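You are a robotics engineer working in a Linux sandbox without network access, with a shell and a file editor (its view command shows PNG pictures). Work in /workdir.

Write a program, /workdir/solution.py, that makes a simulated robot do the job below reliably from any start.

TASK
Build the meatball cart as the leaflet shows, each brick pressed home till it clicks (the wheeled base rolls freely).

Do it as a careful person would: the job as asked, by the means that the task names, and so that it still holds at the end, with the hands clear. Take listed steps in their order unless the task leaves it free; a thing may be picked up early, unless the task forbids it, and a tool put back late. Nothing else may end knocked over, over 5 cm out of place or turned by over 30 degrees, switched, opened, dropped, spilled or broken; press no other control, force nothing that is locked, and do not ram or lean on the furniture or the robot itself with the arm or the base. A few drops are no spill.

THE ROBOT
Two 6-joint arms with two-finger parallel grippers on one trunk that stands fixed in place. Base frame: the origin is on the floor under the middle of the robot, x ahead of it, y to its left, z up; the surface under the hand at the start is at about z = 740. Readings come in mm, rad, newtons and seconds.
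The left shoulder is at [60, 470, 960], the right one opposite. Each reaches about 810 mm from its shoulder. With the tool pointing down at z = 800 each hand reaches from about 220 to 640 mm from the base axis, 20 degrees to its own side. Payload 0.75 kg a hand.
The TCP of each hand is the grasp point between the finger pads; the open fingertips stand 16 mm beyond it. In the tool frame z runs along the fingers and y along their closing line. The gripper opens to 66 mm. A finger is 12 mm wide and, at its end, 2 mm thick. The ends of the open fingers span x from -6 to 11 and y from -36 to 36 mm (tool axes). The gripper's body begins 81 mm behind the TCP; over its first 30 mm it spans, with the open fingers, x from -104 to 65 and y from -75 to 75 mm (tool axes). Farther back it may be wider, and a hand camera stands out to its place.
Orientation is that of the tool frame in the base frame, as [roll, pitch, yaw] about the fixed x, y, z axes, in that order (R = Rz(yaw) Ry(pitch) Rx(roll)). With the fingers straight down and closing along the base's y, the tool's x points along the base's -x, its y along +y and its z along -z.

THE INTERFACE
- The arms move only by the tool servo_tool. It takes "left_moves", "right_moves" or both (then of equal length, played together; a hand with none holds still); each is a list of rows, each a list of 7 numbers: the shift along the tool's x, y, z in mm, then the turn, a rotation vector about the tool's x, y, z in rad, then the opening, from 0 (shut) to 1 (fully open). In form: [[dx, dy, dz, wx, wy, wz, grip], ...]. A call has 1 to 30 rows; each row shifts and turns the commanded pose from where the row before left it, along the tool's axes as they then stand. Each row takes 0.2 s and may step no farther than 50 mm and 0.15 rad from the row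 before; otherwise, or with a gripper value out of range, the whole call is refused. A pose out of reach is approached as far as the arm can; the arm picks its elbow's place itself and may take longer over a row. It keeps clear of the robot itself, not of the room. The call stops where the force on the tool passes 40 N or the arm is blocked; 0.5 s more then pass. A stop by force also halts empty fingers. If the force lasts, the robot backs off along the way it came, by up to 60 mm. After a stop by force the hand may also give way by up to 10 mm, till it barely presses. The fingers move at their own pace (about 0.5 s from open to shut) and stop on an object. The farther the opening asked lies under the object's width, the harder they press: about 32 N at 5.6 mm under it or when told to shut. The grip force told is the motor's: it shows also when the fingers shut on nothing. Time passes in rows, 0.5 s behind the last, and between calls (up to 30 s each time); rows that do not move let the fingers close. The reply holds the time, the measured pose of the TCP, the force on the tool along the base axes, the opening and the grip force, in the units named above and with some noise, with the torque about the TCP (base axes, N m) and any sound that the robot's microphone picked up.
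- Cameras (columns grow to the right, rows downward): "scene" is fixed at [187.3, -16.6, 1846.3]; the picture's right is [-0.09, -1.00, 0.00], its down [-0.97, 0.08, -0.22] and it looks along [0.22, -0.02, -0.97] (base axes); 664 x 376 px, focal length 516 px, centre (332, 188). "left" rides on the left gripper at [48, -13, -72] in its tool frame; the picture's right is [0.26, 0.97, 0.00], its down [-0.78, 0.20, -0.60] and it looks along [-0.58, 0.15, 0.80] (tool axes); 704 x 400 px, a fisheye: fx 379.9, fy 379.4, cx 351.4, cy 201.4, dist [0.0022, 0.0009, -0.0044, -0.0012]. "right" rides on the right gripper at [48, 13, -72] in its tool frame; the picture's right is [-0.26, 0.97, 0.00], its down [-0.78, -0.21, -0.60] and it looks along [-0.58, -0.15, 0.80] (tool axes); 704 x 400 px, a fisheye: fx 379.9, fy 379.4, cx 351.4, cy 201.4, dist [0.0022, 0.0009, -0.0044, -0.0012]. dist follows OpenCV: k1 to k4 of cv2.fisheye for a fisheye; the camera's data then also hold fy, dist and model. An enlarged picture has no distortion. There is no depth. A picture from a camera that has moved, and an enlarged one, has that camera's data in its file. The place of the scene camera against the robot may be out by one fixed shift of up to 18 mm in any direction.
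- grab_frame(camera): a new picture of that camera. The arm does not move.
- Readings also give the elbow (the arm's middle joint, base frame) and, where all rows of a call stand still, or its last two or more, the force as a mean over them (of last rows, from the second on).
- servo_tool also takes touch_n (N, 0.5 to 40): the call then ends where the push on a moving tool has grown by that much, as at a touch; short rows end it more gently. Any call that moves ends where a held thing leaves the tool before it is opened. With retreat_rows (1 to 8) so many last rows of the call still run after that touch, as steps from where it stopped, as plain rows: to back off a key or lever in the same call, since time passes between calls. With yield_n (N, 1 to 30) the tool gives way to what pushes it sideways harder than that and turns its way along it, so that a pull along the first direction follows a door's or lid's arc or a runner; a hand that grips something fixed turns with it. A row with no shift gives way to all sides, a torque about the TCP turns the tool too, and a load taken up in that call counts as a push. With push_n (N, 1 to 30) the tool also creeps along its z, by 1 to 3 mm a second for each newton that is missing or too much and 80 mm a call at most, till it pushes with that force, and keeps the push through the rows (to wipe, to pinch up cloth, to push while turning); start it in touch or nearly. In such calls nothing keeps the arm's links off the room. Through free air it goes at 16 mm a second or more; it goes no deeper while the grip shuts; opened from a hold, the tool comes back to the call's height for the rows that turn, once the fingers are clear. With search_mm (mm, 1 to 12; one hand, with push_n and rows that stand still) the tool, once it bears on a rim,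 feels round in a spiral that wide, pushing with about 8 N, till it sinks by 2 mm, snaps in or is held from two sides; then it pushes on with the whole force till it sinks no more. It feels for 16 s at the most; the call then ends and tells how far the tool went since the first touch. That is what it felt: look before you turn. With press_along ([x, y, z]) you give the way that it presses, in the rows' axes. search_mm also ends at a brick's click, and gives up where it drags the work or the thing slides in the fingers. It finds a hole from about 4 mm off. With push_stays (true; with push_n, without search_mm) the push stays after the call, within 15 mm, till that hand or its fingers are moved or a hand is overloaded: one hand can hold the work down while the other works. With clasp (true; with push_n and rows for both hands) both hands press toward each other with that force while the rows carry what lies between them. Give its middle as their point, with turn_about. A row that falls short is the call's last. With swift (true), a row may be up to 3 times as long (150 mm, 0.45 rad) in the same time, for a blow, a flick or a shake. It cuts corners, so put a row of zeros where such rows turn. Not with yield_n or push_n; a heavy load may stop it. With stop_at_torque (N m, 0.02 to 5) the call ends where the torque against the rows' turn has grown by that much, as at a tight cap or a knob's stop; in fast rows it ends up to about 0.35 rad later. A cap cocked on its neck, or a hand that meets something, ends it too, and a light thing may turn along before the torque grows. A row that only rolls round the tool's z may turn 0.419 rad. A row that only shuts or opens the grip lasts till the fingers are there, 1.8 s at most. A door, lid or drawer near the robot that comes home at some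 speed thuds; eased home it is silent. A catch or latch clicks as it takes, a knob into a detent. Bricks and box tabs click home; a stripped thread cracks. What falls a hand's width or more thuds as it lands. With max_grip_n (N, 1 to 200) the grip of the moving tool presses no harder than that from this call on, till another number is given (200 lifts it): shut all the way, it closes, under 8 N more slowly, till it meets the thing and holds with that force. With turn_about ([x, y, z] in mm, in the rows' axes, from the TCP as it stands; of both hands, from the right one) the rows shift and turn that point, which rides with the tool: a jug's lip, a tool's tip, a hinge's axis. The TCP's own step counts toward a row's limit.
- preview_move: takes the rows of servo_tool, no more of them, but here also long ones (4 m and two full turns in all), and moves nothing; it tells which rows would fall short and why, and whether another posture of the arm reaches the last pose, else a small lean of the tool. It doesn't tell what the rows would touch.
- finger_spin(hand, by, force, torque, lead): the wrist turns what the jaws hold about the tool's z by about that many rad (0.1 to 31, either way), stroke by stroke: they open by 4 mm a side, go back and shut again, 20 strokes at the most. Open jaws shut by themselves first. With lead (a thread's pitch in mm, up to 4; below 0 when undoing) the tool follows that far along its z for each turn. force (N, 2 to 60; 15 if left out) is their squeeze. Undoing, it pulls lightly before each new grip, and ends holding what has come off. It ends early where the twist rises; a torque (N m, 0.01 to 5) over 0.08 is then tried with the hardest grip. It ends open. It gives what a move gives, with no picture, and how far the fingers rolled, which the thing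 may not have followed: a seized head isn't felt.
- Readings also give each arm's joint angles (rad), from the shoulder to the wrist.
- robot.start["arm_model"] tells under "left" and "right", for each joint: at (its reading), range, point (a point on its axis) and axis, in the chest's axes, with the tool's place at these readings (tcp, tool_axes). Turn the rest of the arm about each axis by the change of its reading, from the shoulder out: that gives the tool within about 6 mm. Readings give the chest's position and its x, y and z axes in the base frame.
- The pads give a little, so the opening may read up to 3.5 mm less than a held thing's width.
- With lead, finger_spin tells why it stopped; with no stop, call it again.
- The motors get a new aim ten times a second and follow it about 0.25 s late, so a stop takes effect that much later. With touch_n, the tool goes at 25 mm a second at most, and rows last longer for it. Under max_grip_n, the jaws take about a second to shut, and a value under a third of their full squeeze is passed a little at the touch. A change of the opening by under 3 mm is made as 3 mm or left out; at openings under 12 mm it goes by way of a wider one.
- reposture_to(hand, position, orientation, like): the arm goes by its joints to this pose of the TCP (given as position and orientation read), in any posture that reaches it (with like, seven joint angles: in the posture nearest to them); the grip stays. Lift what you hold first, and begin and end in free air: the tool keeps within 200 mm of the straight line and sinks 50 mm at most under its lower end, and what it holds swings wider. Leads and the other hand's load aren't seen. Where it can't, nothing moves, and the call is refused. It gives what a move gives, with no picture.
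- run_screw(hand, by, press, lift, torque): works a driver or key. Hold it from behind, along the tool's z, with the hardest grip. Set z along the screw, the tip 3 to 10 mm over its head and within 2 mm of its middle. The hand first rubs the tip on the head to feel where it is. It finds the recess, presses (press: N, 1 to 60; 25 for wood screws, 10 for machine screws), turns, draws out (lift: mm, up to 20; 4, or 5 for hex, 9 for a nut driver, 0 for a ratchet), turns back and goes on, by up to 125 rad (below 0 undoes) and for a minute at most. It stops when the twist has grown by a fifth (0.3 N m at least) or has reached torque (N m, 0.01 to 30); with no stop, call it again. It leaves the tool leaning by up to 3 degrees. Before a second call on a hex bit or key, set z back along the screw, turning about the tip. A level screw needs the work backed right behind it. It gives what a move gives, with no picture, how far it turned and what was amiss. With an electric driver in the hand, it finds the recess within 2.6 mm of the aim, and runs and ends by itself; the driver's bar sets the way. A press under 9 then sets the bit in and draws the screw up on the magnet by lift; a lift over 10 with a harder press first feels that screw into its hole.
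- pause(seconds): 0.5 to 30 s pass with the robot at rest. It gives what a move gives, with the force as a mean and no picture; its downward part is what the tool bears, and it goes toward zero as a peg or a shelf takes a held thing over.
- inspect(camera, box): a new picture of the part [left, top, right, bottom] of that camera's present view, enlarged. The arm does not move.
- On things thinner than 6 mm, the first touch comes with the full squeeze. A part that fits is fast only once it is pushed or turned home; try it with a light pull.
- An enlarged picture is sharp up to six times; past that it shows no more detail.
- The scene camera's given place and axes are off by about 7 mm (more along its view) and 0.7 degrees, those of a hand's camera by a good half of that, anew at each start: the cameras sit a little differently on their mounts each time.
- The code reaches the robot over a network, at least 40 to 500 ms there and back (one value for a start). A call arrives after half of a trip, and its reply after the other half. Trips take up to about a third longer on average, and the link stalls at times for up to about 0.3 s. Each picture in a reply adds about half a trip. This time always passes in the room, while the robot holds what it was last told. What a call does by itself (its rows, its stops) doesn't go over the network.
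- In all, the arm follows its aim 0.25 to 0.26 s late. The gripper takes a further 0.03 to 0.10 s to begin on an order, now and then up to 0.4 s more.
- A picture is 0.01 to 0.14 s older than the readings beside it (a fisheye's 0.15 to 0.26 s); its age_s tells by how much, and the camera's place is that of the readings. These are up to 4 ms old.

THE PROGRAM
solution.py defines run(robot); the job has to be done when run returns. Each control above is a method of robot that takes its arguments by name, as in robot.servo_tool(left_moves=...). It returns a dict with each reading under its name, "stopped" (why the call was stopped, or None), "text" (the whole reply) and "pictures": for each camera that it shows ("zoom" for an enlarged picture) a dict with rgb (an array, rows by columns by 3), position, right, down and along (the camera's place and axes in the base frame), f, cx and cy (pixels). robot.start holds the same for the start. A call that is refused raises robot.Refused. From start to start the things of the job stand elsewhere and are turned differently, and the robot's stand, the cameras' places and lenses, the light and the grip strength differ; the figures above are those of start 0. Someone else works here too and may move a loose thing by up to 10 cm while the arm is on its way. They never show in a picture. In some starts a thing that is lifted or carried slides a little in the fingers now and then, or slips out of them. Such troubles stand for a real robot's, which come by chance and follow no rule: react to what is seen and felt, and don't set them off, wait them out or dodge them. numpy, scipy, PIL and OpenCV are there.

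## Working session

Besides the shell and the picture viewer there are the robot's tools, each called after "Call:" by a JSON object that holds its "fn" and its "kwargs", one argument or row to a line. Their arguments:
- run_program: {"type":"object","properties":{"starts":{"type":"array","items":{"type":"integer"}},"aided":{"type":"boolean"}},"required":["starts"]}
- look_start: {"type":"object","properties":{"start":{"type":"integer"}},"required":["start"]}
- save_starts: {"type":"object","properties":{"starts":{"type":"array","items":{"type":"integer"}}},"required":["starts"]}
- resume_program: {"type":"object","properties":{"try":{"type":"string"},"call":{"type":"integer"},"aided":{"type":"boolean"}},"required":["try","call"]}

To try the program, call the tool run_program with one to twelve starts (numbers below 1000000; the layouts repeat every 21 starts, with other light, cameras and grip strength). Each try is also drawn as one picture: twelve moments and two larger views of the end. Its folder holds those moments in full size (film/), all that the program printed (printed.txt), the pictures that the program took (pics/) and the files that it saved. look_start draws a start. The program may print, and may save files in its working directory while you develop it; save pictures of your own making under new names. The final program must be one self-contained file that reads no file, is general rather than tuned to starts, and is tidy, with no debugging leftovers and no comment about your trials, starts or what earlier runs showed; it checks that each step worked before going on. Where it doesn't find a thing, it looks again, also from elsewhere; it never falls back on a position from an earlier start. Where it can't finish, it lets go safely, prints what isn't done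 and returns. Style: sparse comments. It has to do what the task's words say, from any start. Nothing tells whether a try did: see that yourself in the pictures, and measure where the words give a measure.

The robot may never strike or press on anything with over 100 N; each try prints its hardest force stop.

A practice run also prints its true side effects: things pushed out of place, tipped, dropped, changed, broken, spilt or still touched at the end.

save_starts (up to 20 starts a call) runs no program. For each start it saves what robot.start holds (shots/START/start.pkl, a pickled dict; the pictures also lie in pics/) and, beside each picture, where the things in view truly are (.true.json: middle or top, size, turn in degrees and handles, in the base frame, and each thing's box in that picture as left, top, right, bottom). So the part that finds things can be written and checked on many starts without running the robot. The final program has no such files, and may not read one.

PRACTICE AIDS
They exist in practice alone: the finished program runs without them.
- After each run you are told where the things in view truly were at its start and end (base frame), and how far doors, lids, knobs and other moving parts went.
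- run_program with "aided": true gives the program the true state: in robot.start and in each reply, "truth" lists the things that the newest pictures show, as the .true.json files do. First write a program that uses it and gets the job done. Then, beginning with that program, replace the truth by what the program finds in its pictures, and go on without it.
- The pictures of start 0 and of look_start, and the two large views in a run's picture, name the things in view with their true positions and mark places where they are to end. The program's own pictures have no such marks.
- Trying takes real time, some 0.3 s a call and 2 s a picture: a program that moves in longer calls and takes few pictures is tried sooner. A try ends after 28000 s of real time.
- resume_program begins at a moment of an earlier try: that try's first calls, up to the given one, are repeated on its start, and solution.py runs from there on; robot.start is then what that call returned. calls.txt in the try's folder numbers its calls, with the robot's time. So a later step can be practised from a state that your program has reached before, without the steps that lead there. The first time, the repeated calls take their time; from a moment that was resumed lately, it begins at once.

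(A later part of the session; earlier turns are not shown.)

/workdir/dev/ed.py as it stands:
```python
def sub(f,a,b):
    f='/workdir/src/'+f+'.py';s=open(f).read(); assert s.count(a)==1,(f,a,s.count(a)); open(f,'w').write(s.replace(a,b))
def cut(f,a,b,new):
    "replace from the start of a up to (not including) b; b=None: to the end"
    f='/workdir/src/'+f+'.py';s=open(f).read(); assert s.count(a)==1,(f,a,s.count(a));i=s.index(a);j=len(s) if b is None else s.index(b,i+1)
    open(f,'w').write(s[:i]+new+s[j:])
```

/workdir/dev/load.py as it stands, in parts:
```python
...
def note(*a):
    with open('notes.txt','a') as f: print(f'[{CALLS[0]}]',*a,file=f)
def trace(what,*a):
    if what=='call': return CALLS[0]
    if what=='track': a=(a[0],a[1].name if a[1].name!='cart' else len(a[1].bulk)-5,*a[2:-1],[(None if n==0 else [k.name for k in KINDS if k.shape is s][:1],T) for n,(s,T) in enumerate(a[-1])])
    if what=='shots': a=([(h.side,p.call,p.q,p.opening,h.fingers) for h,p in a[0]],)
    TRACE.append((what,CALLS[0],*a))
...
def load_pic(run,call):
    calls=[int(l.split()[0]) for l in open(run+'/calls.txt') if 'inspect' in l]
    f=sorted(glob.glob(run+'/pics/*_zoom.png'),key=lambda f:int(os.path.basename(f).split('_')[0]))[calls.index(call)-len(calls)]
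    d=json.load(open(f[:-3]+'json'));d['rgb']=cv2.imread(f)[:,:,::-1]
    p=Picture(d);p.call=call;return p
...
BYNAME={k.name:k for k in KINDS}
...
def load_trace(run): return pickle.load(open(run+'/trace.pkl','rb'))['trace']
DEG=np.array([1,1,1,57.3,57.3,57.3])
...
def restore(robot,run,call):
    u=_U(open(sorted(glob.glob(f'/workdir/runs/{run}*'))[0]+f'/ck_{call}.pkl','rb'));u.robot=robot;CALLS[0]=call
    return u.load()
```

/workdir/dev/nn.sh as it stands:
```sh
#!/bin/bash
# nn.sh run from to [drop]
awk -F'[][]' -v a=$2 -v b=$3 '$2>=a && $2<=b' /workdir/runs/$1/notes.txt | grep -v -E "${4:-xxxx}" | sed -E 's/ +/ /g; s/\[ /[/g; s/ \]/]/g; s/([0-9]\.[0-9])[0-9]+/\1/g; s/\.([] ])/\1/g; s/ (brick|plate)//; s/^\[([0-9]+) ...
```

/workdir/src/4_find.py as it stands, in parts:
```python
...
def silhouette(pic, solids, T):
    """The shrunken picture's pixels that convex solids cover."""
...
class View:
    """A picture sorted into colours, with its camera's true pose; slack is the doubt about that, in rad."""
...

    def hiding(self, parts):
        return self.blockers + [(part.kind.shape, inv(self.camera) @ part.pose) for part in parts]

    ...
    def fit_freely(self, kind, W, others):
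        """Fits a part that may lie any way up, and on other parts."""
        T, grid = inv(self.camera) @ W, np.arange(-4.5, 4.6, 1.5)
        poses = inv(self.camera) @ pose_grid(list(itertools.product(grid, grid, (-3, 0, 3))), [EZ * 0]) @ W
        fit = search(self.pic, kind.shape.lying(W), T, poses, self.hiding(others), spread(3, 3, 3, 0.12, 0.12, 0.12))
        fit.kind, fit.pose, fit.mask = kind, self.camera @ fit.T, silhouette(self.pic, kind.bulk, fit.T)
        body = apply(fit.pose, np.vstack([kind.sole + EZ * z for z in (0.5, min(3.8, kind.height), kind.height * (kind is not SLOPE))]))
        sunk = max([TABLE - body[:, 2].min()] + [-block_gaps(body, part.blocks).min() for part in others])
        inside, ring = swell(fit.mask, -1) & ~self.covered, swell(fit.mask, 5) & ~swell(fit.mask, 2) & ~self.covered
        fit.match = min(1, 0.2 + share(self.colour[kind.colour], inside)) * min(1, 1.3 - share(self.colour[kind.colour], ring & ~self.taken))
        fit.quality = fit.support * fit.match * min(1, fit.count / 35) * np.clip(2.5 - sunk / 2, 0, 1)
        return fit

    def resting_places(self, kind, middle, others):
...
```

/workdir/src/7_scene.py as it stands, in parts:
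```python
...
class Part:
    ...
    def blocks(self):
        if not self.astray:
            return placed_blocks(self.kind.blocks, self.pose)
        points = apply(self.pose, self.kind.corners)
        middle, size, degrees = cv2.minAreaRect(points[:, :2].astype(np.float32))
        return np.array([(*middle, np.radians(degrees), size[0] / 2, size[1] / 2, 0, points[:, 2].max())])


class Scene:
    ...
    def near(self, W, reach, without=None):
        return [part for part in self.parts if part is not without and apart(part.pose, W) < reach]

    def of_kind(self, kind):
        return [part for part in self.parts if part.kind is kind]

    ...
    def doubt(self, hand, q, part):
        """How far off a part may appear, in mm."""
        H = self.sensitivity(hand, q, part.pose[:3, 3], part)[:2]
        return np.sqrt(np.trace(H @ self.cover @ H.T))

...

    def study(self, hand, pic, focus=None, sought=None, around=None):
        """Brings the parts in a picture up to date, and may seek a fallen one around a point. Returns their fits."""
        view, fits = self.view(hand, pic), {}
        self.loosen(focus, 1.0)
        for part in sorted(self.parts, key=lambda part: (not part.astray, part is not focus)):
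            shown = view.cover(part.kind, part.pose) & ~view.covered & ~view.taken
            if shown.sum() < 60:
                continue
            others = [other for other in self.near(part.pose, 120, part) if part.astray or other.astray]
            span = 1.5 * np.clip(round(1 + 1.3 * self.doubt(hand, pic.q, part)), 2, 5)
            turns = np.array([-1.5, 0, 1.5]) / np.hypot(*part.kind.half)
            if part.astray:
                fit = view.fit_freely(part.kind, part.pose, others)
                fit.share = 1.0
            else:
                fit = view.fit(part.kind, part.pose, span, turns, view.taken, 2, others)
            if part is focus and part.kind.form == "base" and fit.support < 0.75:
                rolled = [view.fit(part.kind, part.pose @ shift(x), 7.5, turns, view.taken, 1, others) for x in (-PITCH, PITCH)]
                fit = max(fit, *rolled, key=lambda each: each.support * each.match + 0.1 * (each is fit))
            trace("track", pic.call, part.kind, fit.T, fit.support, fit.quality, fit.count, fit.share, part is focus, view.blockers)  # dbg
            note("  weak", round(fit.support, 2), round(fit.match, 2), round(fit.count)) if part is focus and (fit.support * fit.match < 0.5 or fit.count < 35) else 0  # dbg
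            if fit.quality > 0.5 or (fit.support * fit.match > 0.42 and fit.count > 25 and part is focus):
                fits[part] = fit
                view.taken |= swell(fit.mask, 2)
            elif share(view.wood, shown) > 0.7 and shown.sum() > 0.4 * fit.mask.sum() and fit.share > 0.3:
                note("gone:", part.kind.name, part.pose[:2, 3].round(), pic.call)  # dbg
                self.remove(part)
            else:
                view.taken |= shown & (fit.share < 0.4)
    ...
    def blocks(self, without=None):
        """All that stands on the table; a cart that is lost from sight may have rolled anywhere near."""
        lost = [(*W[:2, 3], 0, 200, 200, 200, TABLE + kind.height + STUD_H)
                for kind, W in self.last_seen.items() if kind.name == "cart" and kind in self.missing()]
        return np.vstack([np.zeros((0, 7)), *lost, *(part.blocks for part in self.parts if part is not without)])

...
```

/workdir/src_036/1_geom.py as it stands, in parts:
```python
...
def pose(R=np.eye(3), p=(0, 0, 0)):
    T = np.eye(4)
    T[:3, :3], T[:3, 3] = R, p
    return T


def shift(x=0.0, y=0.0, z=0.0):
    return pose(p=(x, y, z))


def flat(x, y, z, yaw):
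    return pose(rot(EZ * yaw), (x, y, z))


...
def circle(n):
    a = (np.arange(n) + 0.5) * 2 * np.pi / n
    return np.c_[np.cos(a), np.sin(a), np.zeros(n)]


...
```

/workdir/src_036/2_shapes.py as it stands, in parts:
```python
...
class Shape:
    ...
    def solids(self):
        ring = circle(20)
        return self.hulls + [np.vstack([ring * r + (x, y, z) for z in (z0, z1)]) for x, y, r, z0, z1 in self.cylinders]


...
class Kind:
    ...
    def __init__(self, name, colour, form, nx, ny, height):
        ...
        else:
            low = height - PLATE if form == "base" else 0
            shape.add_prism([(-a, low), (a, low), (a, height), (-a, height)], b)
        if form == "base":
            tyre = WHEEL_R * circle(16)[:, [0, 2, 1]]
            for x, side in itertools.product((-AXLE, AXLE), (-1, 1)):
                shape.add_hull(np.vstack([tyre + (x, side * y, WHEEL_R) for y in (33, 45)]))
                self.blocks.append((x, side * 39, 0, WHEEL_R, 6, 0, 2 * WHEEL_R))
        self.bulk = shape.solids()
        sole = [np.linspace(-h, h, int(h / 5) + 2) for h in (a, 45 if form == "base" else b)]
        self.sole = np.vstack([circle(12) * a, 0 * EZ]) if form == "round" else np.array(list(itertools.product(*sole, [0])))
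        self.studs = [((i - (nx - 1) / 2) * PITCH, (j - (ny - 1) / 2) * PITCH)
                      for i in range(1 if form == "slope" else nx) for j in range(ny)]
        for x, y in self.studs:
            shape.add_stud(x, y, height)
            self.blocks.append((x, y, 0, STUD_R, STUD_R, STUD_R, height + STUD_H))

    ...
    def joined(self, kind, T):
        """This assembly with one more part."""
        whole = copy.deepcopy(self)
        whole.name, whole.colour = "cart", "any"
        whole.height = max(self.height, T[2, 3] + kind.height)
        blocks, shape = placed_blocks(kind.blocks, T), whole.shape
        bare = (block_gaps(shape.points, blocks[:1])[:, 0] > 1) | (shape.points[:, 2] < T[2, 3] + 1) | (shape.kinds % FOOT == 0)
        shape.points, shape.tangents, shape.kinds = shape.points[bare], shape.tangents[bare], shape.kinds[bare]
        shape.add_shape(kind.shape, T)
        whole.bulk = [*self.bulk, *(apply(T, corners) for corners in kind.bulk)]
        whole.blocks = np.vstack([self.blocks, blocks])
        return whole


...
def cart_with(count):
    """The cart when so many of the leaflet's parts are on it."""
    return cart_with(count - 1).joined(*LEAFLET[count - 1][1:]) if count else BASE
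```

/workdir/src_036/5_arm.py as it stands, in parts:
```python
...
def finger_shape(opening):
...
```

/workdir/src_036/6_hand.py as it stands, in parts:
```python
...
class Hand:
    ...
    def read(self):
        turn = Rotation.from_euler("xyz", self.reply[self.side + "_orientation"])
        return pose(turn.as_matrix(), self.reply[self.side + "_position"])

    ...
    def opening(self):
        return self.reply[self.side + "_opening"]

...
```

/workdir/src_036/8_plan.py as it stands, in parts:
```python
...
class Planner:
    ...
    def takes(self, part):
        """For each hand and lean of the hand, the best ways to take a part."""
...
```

View /tmp/s.png

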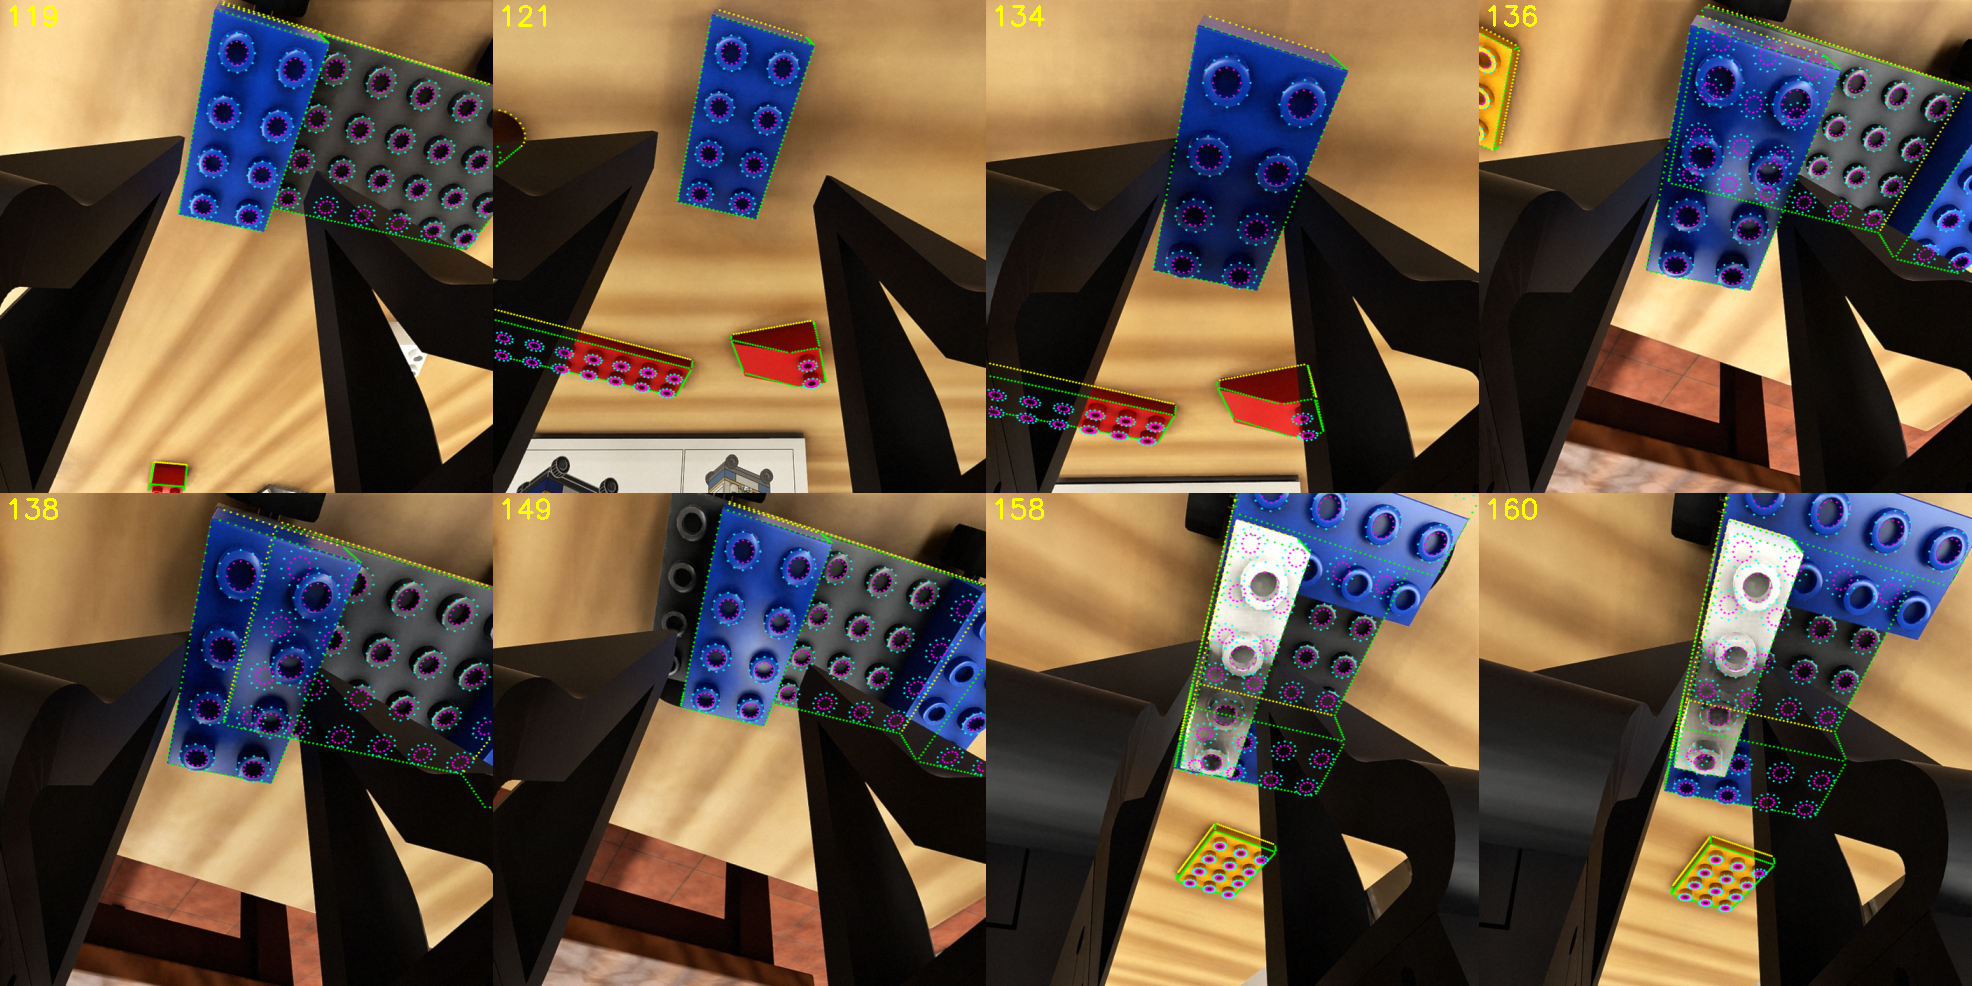

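```bash
cd /workdir && bash dev/nn.sh 037_start21 60 82 ' at |held' ; echo; bash dev/nn.sh 037_start21 305 620 ' at |held|look cart|eased|along' | head -90
```

```text
61 look wheeled base (0.6, 332)
66 shut 62.7 32.4
68 look 
68 put wheeled base [450 -540] 0.0
69 TROUBLE the grip is lost
69 LOST wheeled base 56.6 [495.1 -480.2 828.4]
74 found: wheeled base [489 -489] -> [489 -489] 0.9 74
74 look 
74 pick wheeled base right [489 -489] cost 17 tilt -0.0 off 0 z 24.6 open 66.0 
76 look wheeled base (0.7, 358)
78 look wheeled base (0.7, 375)
81 shut 62.7 32.9

307 heard click
307 hard [-0.0 -0.5 2.4] 10.9 -> [-1.6 -0.5 -0.4] 25.1 CLICK
308 home [-0.2 -0.5 -0.5] 32.3
321 thumb [40 0 57.2] [-0.0 -0.2 -0.2] [8.8 -1.6 37.1] 
324 DONE 5 yellow 3x4 loose 0 cpu 48
324 pick grey round right [395 -409] cost 1 tilt -0.0 off 0 z 6.2 open 45.6 
326 weak 0.4 1.0 54
326 look grey round (0.4, 54)
329 shut 30.3 32.9
331 look 
331 mount grey round gate 6.4 [0 0 0] roll -0.3
337 land [1.0 0.0 4.0] 7.9 -> [1.0 0.0 4.0] 7.9 
339 seen [-0.1 0.2 4.0 0.0 -0.4 -0.2] 0.7 276
346 land [0.8 -0.9 4.1] 6.9 -> [0.8 -0.9 4.1] 6.9 
348 seen [0.5 -0.8 4.0 -0.1 -0.3 0.1] 0.8 295
356 land [-0.2 0.2 6.2] 10.7 -> [-0.2 0.2 6.2] 10.7 
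358 seen [-1.2 0.4 6.1 -0.2 -0.3 0.0] 0.7 272
367 land [2.9 -0.1 6.0] 10.3 -> [2.9 -0.1 6.0] 10.3 
369 seen [1.5 -0.1 6.1 -0.0 -0.9 0.6] 0.8 300
376 land [0.1 -0.2 6.0] 9.1 -> [0.1 -0.2 6.0] 9.1 
378 seen [-1.0 -0.1 6.1 -0.1 -0.2 0.1] 0.7 273
388 land [-0.1 0.7 4.1] 6.4 -> [-0.1 0.7 4.1] 6.4 
390 seen [-0.5 0.7 4.1 -0.0 0.2 0.0] 0.7 273
399 land [0.3 -0.6 4.1] 6.1 -> [0.3 -0.6 4.1] 6.1 
401 seen [0.5 -0.4 4.1 -0.0 -0.1 -0.0] 0.8 297
409 land [0.5 -0.6 4.3] 7.8 -> [0.5 -0.6 4.3] 7.8 
411 seen [0.2 -0.7 4.0 -0.0 -0.0 0.3] 0.7 286
419 land [1 -0.5 4.1] 8.0 -> [1 -0.5 4.1] 8.0 
421 seen [0.4 -0.5 4.0 -0.0 -0.2 0.3] 0.7 291
429 land [0.7 0.9 4.1] 9.1 -> [0.7 0.9 4.1] 9.1 
431 seen [-0.0 0.8 4.2 -0.2 -0.3 0.1] 0.7 278
439 land [0.6 0.2 4.3] 5.0 -> [0.6 0.2 4.3] 5.0 
441 seen [0.7 0.3 4.0 0.2 -0.2 0.1] 0.7 287
448 land [0.2 0.6 3.9] 6.1 -> [0.2 0.6 3.9] 6.1 
450 seen [-0.5 0.5 4.1 -0.2 -0.1 -0.3] 0.7 271
459 land [0.1 -0.2 3.8] 6.4 -> [0.6 -0.2 4.1] 19.5 
461 seen [-0.1 -0.0 4.1 -0.1 -0.4 -0.2] 0.8 288
469 land [0.3 -0.6 4.0] 7.7 -> [0.3 -0.6 4.0] 7.7 
471 seen [-0.5 -0.4 3.9 0.0 -0.1 0.0] 0.7 272
479 land [0.8 0.6 4.1] 7.7 -> [0.8 0.6 4.1] 7.7 
481 seen [0.0 0.4 4.1 0.0 -0.1 0.0] 0.7 281
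490 land [0.1 -0.7 4.2] 6.0 -> [0.1 -0.7 4.2] 6.0 
492 seen [-0.1 -0.8 4.1 -0.0 -0.0 0.0] 0.7 286
500 TROUBLE the grey round does not find its studs
500 put grey round [430 -390] 0.0
502 look 
503 down [2 -2.2 -0.7 -0.2 -0.8 0.5] [1.7 0.5 4.1]
507 weak 0.5 1.0 54
507 look grey round (0.5, 54)
507 pick grey round right [427 -387] cost 0 tilt -0.0 off 0 z 6.2 open 45.6 
509 weak 0.5 1.0 54
509 look grey round (0.5, 54)
512 shut 30.3 32.8
514 look 
514 mount grey round gate 6.4 [0 0 0] roll -0.3
523 land [0.5 -0.5 4.0] 6.5 -> [0.5 -0.5 4.0] 6.5 
525 seen [-0.0 -0.5 4.0 -0.0 -0.0 -0.2] 0.7 288
533 land [0.1 -0.0 4.0] 6.5 -> [0.1 -0.0 4.0] 6.5 
535 seen [0.2 -0.1 3.9 -0.0 -0.1 0.1] 0.7 287
540 hard [0 -0.1 3.9] 1.7 -> [-0.4 -0.5 3.6] 37.1 
542 seen [0.2 -0.2 3.7 0.0 -0.3 0.1] 0.7 288
555 thumb [0 16 70] [3.7 1.5 5.0] [-0.3 -0.2 -2.7] 
569 thumb [0 16 70] [3.0 0.8 4.3] [-0.6 0.1 0.5] 
583 thumb [0 16 70] [2.6 1.2 4.5] [-1.1 0.2 0.3] 
586 DONE 6 grey round loose 1 cpu 62
586 pick black 2x2 right [463 -140] cost 3 tilt -0.0 off 0 z 0.8 open 45.6 
590 look black 2x2 (0.8, 108)
593 shut 30.7 33.2
595 look 
595 mount black 2x2 gate 4.3 [0 0 0] roll -0.3
604 land [4.2 0.0 8.1] 17.6 -> [4.2 0.0 8.1] 17.6 
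606 seen [-3.0 0.3 8.3 -0.2 -1.3 0.2] 0.8 301
615 land [3.8 -0.6 8.3] 16.3 -> [5.9 -0.7 8.3] 20.2 
617 seen [-0.2 -0.4 8.3 -0.6 -0.9 0.1] 0.7 304
```

```bash
cd /workdir && bash dev/nn.sh 037_start21 30 345 | grep -E 'grey|held' | sed -n '1,12p;$p'; bash dev/nn.sh 037_start21 324 345 | grep held; python3 dev/show.py 037_start21 326,331,339,509 ogz
```

```text
36 grey round [577 -7] -65 {'grey roun': 0.2} -> dropped
36 pick grey round right [438 -509] cost 1 tilt -0.0 off 0 z 6.2 open 45.6 
38 look grey round (0.8, 87)
42 held 0.7 73 [-0.1 0 0.2 -0 0.0 0.1] | slid 0.7 
42 put grey round [390 -400] 0.0
44 held 0.7 68 [-0.1 -0.0 0.3 -0.0 0.0 -0.0] | slid 0.6 
49 look grey round (0.7, 82)
68 held 0.6 328 [-1.3 0.0 -1.6 0.2 -0.0 -0.0] | slid 0.6 
83 held 0.7 358 [0.0 0.0 -0.0 -0.0 0.1 -0] | slid 0.7 
85 held 0.7 354 [0.1 0.0 -0.1 -0 0.1 -0.0] | slid 0.7 
96 held 0.7 151 [-0.4 0.0 -0.0 0.0 -0.1 -0.3] | slid 0.7 
98 held 0.7 156 [-0.4 0.0 -0.0 -0.1 -0 -0.1] | slid 0.7 
342 held 0.4 40 [-0.0 -0.0 0.0 0.0 -0.1 0.6] | slid 0.4 
331 held 0.3 34 [-0.2 -0.2 0.0 -0.1 0.4 0.3] | slid 0.3 
333 held 0.4 40 [-0.2 -0.1 0.1 -0.2 0.1 1.2] | slid 0.4 
335 held 0.4 39 [-0.0 -0.0 0.0 0.0 -0.2 0.3] | slid 0.4 
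339 held 0.3 37 [-0.0 -0.0 0.0 0.1 -0.1 0.6] | slid 0.4 [-0.3 -0.2 0.7 0.0 -0.2 0.7]
342 held 0.4 40 [-0.0 -0.0 0.0 0.0 -0.1 0.6] | slid 0.4 
```

View /tmp/s.png

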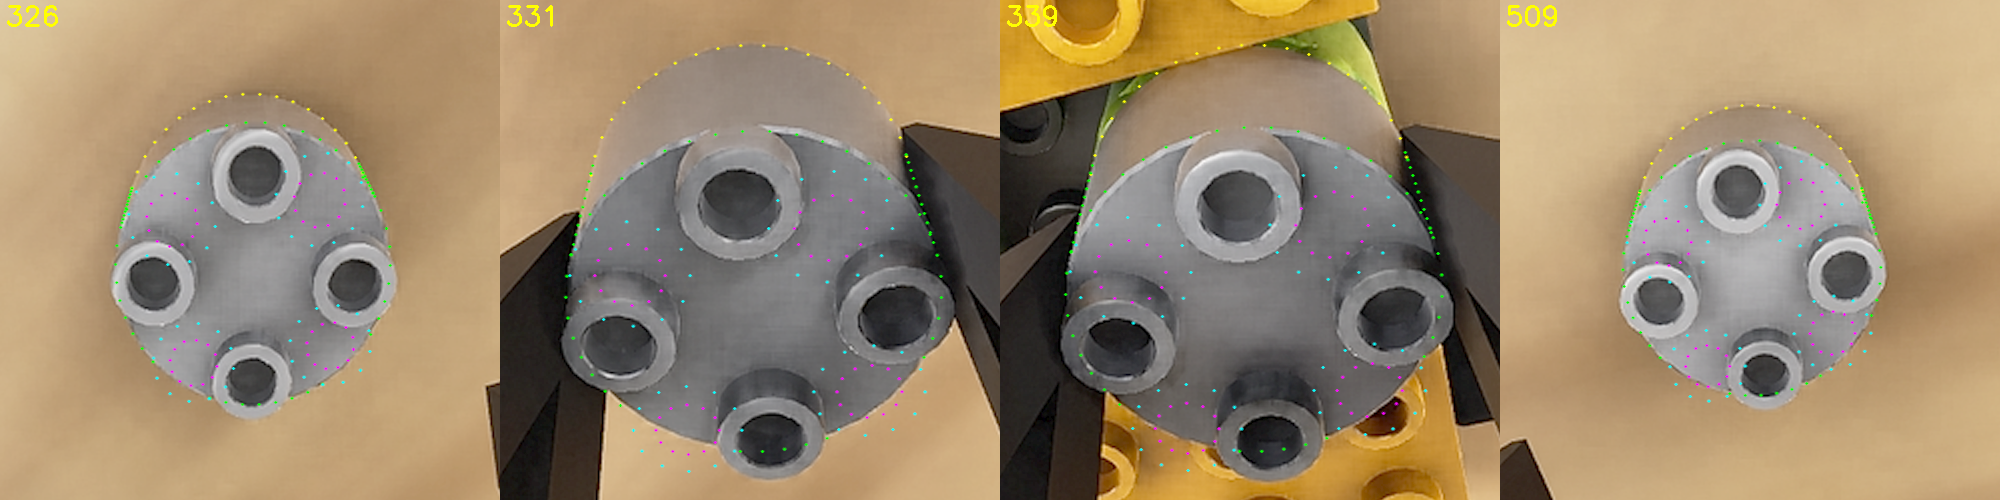

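```bash
cd /workdir && cat > /tmp/a.py <<'E'
exec(open('/workdir/dev/load.py').read())
TR=load_trace('/workdir/runs/037_start21')
for t in TR:
    if t[0]=='absorb' and t[4].startswith('grey') and t[2]>36 and t[2]<330: print(t[2],t[3],round(t[5],2),round(t[6],2),t[7]*DEG,round(t[8],1),round(t[9]))
print()
for run in sorted(glob.glob('/workdir/runs/02[89]*')+glob.glob('/workdir/runs/037*')):
    try: TR=load_trace(run)
    except Exception: continue
    out=[(t[2],round(t[5],2),round(float(np.hypot(*t[7][:2])))) for t in TR if t[0]=='absorb' and t[4] in('cart','wheeled base') and t[2]>40 and np.hypot(*t[7][:2])>8]
    print(run[-11:],out[:12])
E
python3 /tmp/a.py
```

```text
38 right 0.8 0.73 [ 0.53 -0.15  0.79  0.29  0.03  0.18] 0.4 155
49 right 0.76 0.7 [ 0.27 -0.24  0.03  0.06  0.03 -0.1 ] 0.0 153
98 right 0.84 0.83 [ 0.04 -1.85  1.43 -0.16 -0.07  0.15] 0.6 252
100 right 0.86 0.86 [ 0.22 -1.67  1.19 -0.17 -0.04  0.06] 0.5 246
114 right 0.87 0.85 [ 0.06 -1.39  1.15 -0.16  0.03  0.12] 0.3 261
211 right 0.84 0.81 [ 0.39  0.1  -0.22  0.02  0.07 -0.07] 0.1 256
220 right 0.8 0.5 [-1.55  0.68  0.92  0.07  0.03  1.06] 0.6 238
280 left 0.51 0.51 [-4.47  8.96  2.24 -0.38 -0.26  0.82] 2.2 350
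285 left 0.5 0.5 [-0.24 -0.13 -0.04  0.01 -0.12  0.01] 0.0 357
326 right 0.49 0.48 [ 4.48 -8.62  0.13  0.11  0.1   8.26] 10.9 151

/028_start1 []
028_start10 []
028_start11 [(387, 0.54, 16), (391, 0.55, 13)]
/028_start6 []
/028_start7 []
/028_start9 []
/029_start1 []
029_start12 []
029_start13 []
029_start14 []
029_start15 []
029_start16 []
/029_start6 []
/029_start9 []
037_start17 []
037_start18 []
037_start19 []
/037_start2 []
037_start21 []
037_start24 [(138, 0.65, 16), (214, 0.68, 17)]
037_start25 [(816, 0.81, 9)]
037_start27 []
```

```bash
cd /workdir && bash dev/nn.sh 028_start11 375 400 'held'; cat > dev/t47.py <<'E'
exec(open('/workdir/dev/load.py').read())
import sys
def labels(count): return [BASE.colour]*5+[k.colour for _,k,_ in LEAFLET[:count]]
def paint(view,kind,cols,T):
    lab=np.full(view.covered.shape,-1)
    for n in sorted(range(len(kind.bulk)),key=lambda n:kind.bulk[n][:,2].max()):
        lab[silhouette(view.pic,[kind.bulk[n]],T)]=list(COLOURS).index(cols[n])
    return lab
res=[]
for run in sys.argv[1:]:
  for d in sorted(glob.glob(f'/workdir/runs/{run}*')):
    TR=load_trace(d);R={t[1]:t[3] for t in TR if t[0]=='reply'}
    cand=[t for t in TR if t[0]=='track' and t[9] and (not isinstance(t[3],str) or t[3]==BASE.name)]
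    for t in cand:
        count=0 if isinstance(t[3],str) else t[3]
        if t[5]>0.75 and t[2]%3: continue
        pic=load_pic(d,t[2]);r=R[max(c for c in R if c<t[2])]
        side=[a[3] for a in TR if a[0]=='absorb' and a[2]==t[2]]
        if not side: continue
        bl=[(finger_shape(r[side[0]+'_opening']),t[10][0][1])]+[(BYNAME[n[0]].shape,T) for n,T in t[10][1:] if n]
        kind=cart_with(count);cam=flat(0,0,TABLE,0)@inv(t[4])
        view=View(pic,cam,0.01,bl,0.);stack=np.array([*view.colour.values()][:len(COLOURS)])
        fits=[view.fit(kind,flat(x,0,TABLE,0),4.5,np.array([-1.5,0,1.5])/70,view.taken,1) for x in (0,-16,16)]
        labs=[paint(view,kind,labels(count),f.T).clip(0) for f in fits]
        ag=[np.take_along_axis(stack,l[None],0)[0] for l in labs]
        row=[d[-11:],t[2],count,fits[0].support,fits[0].count]
        for n in (1,2):
            diff=(labs[0]!=labs[n])&~view.covered
            row+=[fits[n].support,fits[n].count,diff.sum(),(ag[0][diff].sum()-int(ag[n][diff].sum())),(inv(fits[0].T)@fits[n].T)[0,3]]
        res.append(row)
pickle.dump(res,open(f'/tmp/t47_{sys.argv[1]}.pkl','wb'))
E
cd /tmp; (timeout 560 python3 /workdir/dev/t47.py 037_start1 037_start24 &  timeout 560 python3 /workdir/dev/t47.py 037_start25 037_start27 029_start12 028_start11; wait)
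```

```text
379 heard click
379 land [-0.1 -0.0 3.4] 6.1 -> [1.9 -0.2 -0.2] 17.0 CLICK
381 home [1.1 -0.2 -0.3] 24.3
385 look cart (0.7, 443)
385 DONE 6 grey round loose 0 cpu 84
385 pick black 2x2 right [523 -357] cost 10 tilt -0.6 off 0 z 3.7 open 45.6 
387 found: red 2x8 [622 -68] -> [621 -67] 0.4 387
387 look black 2x2 (0.7, 79)
388 at [0.4 0.0 1.3] [-10 -1 9]
389 shut 30.7 32.3
391 look 
391 put black 2x2 [370 120] 0.0
393 found: white 2x2 [456 277] -> [455 276] 0.5 393
393 look 
394 down [-2.0 -2.2 -1.6 -0.4 -0.2 0.0] [-8.3 -15 6.9]
398 found: window frame [551 350] -> [550 349] 0.4 398
398 look black 2x2 (0.9, 116)
398 pick black 2x2 left [372 122] cost 3 tilt -0.0 off 0 z 0.8 open 45.6 
```

```bash
cd /tmp; cat > /tmp/a.py <<'E'
import pickle,glob,numpy as np
np.set_printoptions(precision=2,suppress=True,linewidth=200,legacy='1.25')
R=[r for f in glob.glob('/tmp/t47_*.pkl') for r in pickle.load(open(f,'rb'))]
print(len(R))
rows=[]
for r in R:
    for o in (5,10):
        s,c,n,d,x=r[o:o+5]
        if abs(x)>10: rows.append((r[0],r[1],r[2],r[3],r[4],s,c,n,d))
good=[r for r in rows if not(r[0].endswith('24') and r[1]>137)]
A=np.array([r[2:] for r in good],float)
print('support lead pct',np.percentile(A[:,1]-A[:,3],[0,1,5,25,50]))
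print('colour lead pct',np.percentile(A[:,6],[0,1,5,25,50]),'rel',np.percentile(A[:,6]/(A[:,5]+500),[0,1,5,25,50]))
for r in sorted(good,key=lambda r:r[3]-r[5])[:14]: print(r[:3],np.array(r[3:]))
print()
for r in sorted(good,key=lambda r:r[8]/(r[7]+500))[:10]: print(r[:3],np.array(r[3:]))
print()
for r in rows:
    if r[0].endswith('24') and 135<r[1]<161: print(r[:3],np.array(r[3:]))
E
python3 /tmp/a.py
```

```text
367
support lead pct [-0.06 -0.02  0.03  0.26  0.38]
colour lead pct [ 894.   1436.98 2047.2  5472.   8540.  ] rel [0.09 0.43 0.54 0.74 0.81]
('029_start12', 79, 0) [   0.6    93.09    0.66   95.05 1862.   1475.  ]
('037_start27', 211, 1) [   0.54   90.07    0.6    92.56 2085.   1467.  ]
('037_start19', 160, 1) [   0.62   83.08    0.67   82.06 2203.   1492.  ]
('037_start17', 66, 0) [   0.63   91.46    0.67   90.77 1555.   1362.  ]
('037_start18', 75, 0) [   0.6    97.52    0.64   96.54 2155.   1318.  ]
('037_start19', 135, 1) [   0.62   82.86    0.66   81.89 2163.   1542.  ]
('037_start27', 222, 1) [   0.54   93.5     0.57   92.7  2361.   1568.  ]
('037_start25', 175, 1) [   0.53   96.68    0.55   95.17 2128.   1778.  ]
('037_start19', 121, 1) [   0.69  149.35    0.71  142.24 2532.   1838.  ]
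('037_start25', 146, 1) [   0.52   90.17    0.54   86.3  1724.   1436.  ]
('037_start18', 104, 0) [   0.66   96.64    0.67   91.11 2218.   1202.  ]
('037_start19', 147, 1) [   0.6    76.7     0.62   72.76 2021.   1407.  ]
('037_start25', 205, 1) [   0.56   95.47    0.57   96.22 2382.   2060.  ]
('037_start25', 161, 1) [   0.58  109.93    0.59  105.47 2868.   2473.  ]

('028_start11', 589, 11) [    0.11   116.28     0.07    81.03 17058.    1554.  ]
('037_start25', 863, 13) [    0.66   336.32     0.29   127.8  12114.    4680.  ]
('037_start19', 606, 13) [    0.67   284.74     0.28   101.71 10533.    4106.  ]
('037_start17', 560, 12) [   0.68  277.6     0.34  141.01 8730.   3672.  ]
('037_start19', 602, 13) [    0.66   266.94     0.27   120.54 10563.    4417.  ]
('029_start12', 658, 12) [   0.72  408.69    0.33  198.11 9527.   4058.  ]
('037_start17', 554, 12) [   0.68  299.09    0.24  107.52 8092.   3664.  ]
('029_start12', 660, 12) [   0.65  345.54    0.34  172.84 9514.   4321.  ]
('037_start18', 104, 0) [   0.66   96.64    0.67   91.11 2218.   1202.  ]
('029_start12', 664, 12) [   0.71  312.29    0.34  149.95 9374.   4371.  ]

('037_start24', 136, 1) [   0.58  123.      0.47  100.22 3902.   3635.  ]
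('037_start24', 136, 1) [   0.58  123.      0.38  111.09 7406.   6580.  ]
('037_start24', 138, 1) [   0.66   85.42    0.64   84.03 2627.   2112.  ]
('037_start24', 138, 1) [    0.66    85.42     0.71    87.02  2771.   -2467.  ]
('037_start24', 149, 2) [    0.63   299.21     0.32   135.38 12069.   10913.  ]
('037_start24', 149, 2) [    0.63   299.21     0.48   233.56 14006.    1124.  ]
('037_start24', 158, 2) [   0.5   121.3     0.48  107.22 6551.   6276.  ]
('037_start24', 158, 2) [    0.5    121.3      0.56   168.28  6074.   -3639.  ]
('037_start24', 160, 2) [   0.61  156.17    0.49  102.61 8123.   7879.  ]
('037_start24', 160, 2) [    0.61   156.17     0.53   176.05  7247.   -4522.  ]
```

```bash
cd /workdir && cat > /tmp/e3.py <<'E'
exec(open('/workdir/dev/ed.py').read())
sub('2_shapes','''        self.bulk = shape.solids()
''','''        self.bulk = shape.solids()
        self.colours = [colour] * len(self.bulk)
''')
sub('2_shapes','''        whole.blocks = np.vstack([self.blocks, blocks])
''','''        whole.colours = self.colours + kind.colours
        whole.blocks = np.vstack([self.blocks, blocks])
''')
sub('4_find','''    def hiding(self, parts):''','''    def agreement(self, fit):
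        """How many pixels have the colour that a fit of the cart gives them; its studs alone look alike all along it."""
        agree = self.colour["wood"]
        for corners, colour in sorted(zip(fit.kind.bulk, fit.kind.colours), key=lambda solid: solid[0][:, 2].max()):
            agree = np.where(silhouette(self.pic, [corners], fit.T), self.colour[colour], agree)
        return agree.sum()

    def hiding(self, parts):''')
cut('7_scene','''            others = [other for other in self.near(part.pose, 120, part) if part.astray or other.astray]''','''            trace("track", pic.call, part.kind, fit.T, fit.support, fit.quality, fit.count, fit.share, part is focus, view.blockers)  # dbg
            note("  weak"''','''            fit = self.track(view, part, self.doubt(hand, pic.q, part), part is focus)
''')
sub('7_scene','''    def study(self, hand''','''    def track(self, view, part, doubt, closely):
        """Fits a known part near where it ought to be."""
        kind, span = part.kind, 1.5 * np.clip(round(1 + 1.3 * doubt), 2, 5)
        others = [other for other in self.near(part.pose, 120, part) if part.astray or other.astray]
        if part.astray:
            return view.fit_freely(kind, part.pose, others)
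        turns = kind.turns if kind.form == "round" else np.array([-1.5, 0, 1.5]) / np.hypot(*kind.half)
        fit = view.fit(kind, part.pose, span, turns, view.taken, 2, others)
        if closely and kind.form == "base":
            rolled = [view.fit(kind, part.pose @ shift(x), 7.5, turns, view.taken, 1, others) for x in (-PITCH, PITCH)]
            return max(fit, *rolled, key=lambda each: view.agreement(each) + 3000 * each.support + 300 * (each is fit))
        return fit

    def study(self, hand''')
sub('4_find','''        fit.quality = fit.support * fit.match * min(1, fit.count / 35) * np.clip(2.5 - sunk / 2, 0, 1)
''','''        fit.quality = fit.support * fit.match * min(1, fit.count / 35) * np.clip(2.5 - sunk / 2, 0, 1)
        fit.share = 1.0
''')
E
python3 /tmp/e3.py; cat > dev/t48.py <<'E'
exec(open('/workdir/dev/load.py').read())
os.chdir('/tmp')
class R: pass
J,x=restore(R(),'037_start27',328);P=J.planner;S=J.scene
cart=S.of_kind(S.stock[0])[0];print('cart',cart.pose[:2,3],P.site[:2,3],P.builder.side)
print([(p.kind.name[:8],*p.pose[:2,3].round()) for p in S.parts])
seatings=P.seatings(P.builder,cart,COUNTER,LEAFLET[4][2])
for part in S.of_kind(COUNTER):
    print(part.pose[:2,3],[(m.hand.side,m.grasp.tilt,m.grasp.on_studs,round(m.cost)) for m in P.takes(part)])
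spots,inset,leaf=P.spots()
im=np.zeros((CELLS[0],CELLS[1],3),np.uint8);im[S.inset>0]=(150,120,80);im=cv2.resize(im,None,fx=4,fy=4,interpolation=0)
def px(p): return (int((p[1]-CORNER[1])/CELL*4),int((p[0]-CORNER[0])/CELL*4))
for p in S.parts:
    b=p.blocks[0];cv2.fillPoly(im,[np.array([px(q) for q in cv2.boxPoints(((b[0],b[1]),(2*b[3],2*b[4]),np.degrees(b[2])))])],(255,255,0) if p.kind is COUNTER else (255,255,255))
for h in J.hands:
    for r in (520,584): cv2.circle(im,px(h.arm.shoulder),int(r/CELL*4),(0,255,0))
for s in spots[leaf<5]: cv2.circle(im,px(s),2,(255,0,0))
cv2.circle(im,px(cart.pose[:2,3]),int(95/CELL*4),(0,0,255))
cv2.imwrite('/tmp/s.png',im[::-1,::-1,::-1][250:])
E
python3 dev/t48.py
```

```text
cart [518.14 298.19] [510. 300.] left
[('white 2x', 575.0, 160.0), ('white ro', 393.0, -102.0), ('brown 1x', 561.0, 5.0), ('red 1x1 ', 494.0, -157.0), ('yellow 3', 493.0, -44.0), ('window f', 439.0, -198.0), ('red 2x8 ', 577.0, -239.0), ('yellow r', 452.0, -522.0), ('grey rou', 459.0, -367.0), ('yellow 3', 425.0, -627.0), ('black 2x', 523.0, -342.0), ('red slop', 442.0, 107.0), ('red slop', 380.0, 39.0), ('window f', 391.0, 421.0), ('orange 2', 428.0, 201.0), ('cart', 518.0, 298.0)]
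[492.7 -43.6] [('right', -0.28, False, 3), ('right', -0.45, False, 4), ('right', -0.13, False, 4), ('right', 0.45, False, 5), ('right', 0.28, False, 5), ('right', -0.62, False, 5), ('right', 0.62, False, 6), ('left', -0.62, False, 14), ('left', -0.76, False, 14), ('left', -0.45, False, 15), ('left', 0.45, False, 16), ('left', 0.62, False, 17), ('right', 0.13, True, 21), ('right', -0.76, True, 23), ('right', -0.9, True, 27), ('left', -0.9, True, 28)]
[ 425.01 -626.71] [('right', -0.0, False, 0), ('right', 0.13, False, 1), ('right', -0.13, False, 2), ('right', 0.28, False, 2), ('right', -0.28, False, 3), ('right', 0.45, False, 4), ('right', -0.45, False, 4), ('right', 0.62, False, 5), ('right', -0.62, False, 6), ('right', -0.76, False, 7), ('right', -0.9, False, 12)]
```

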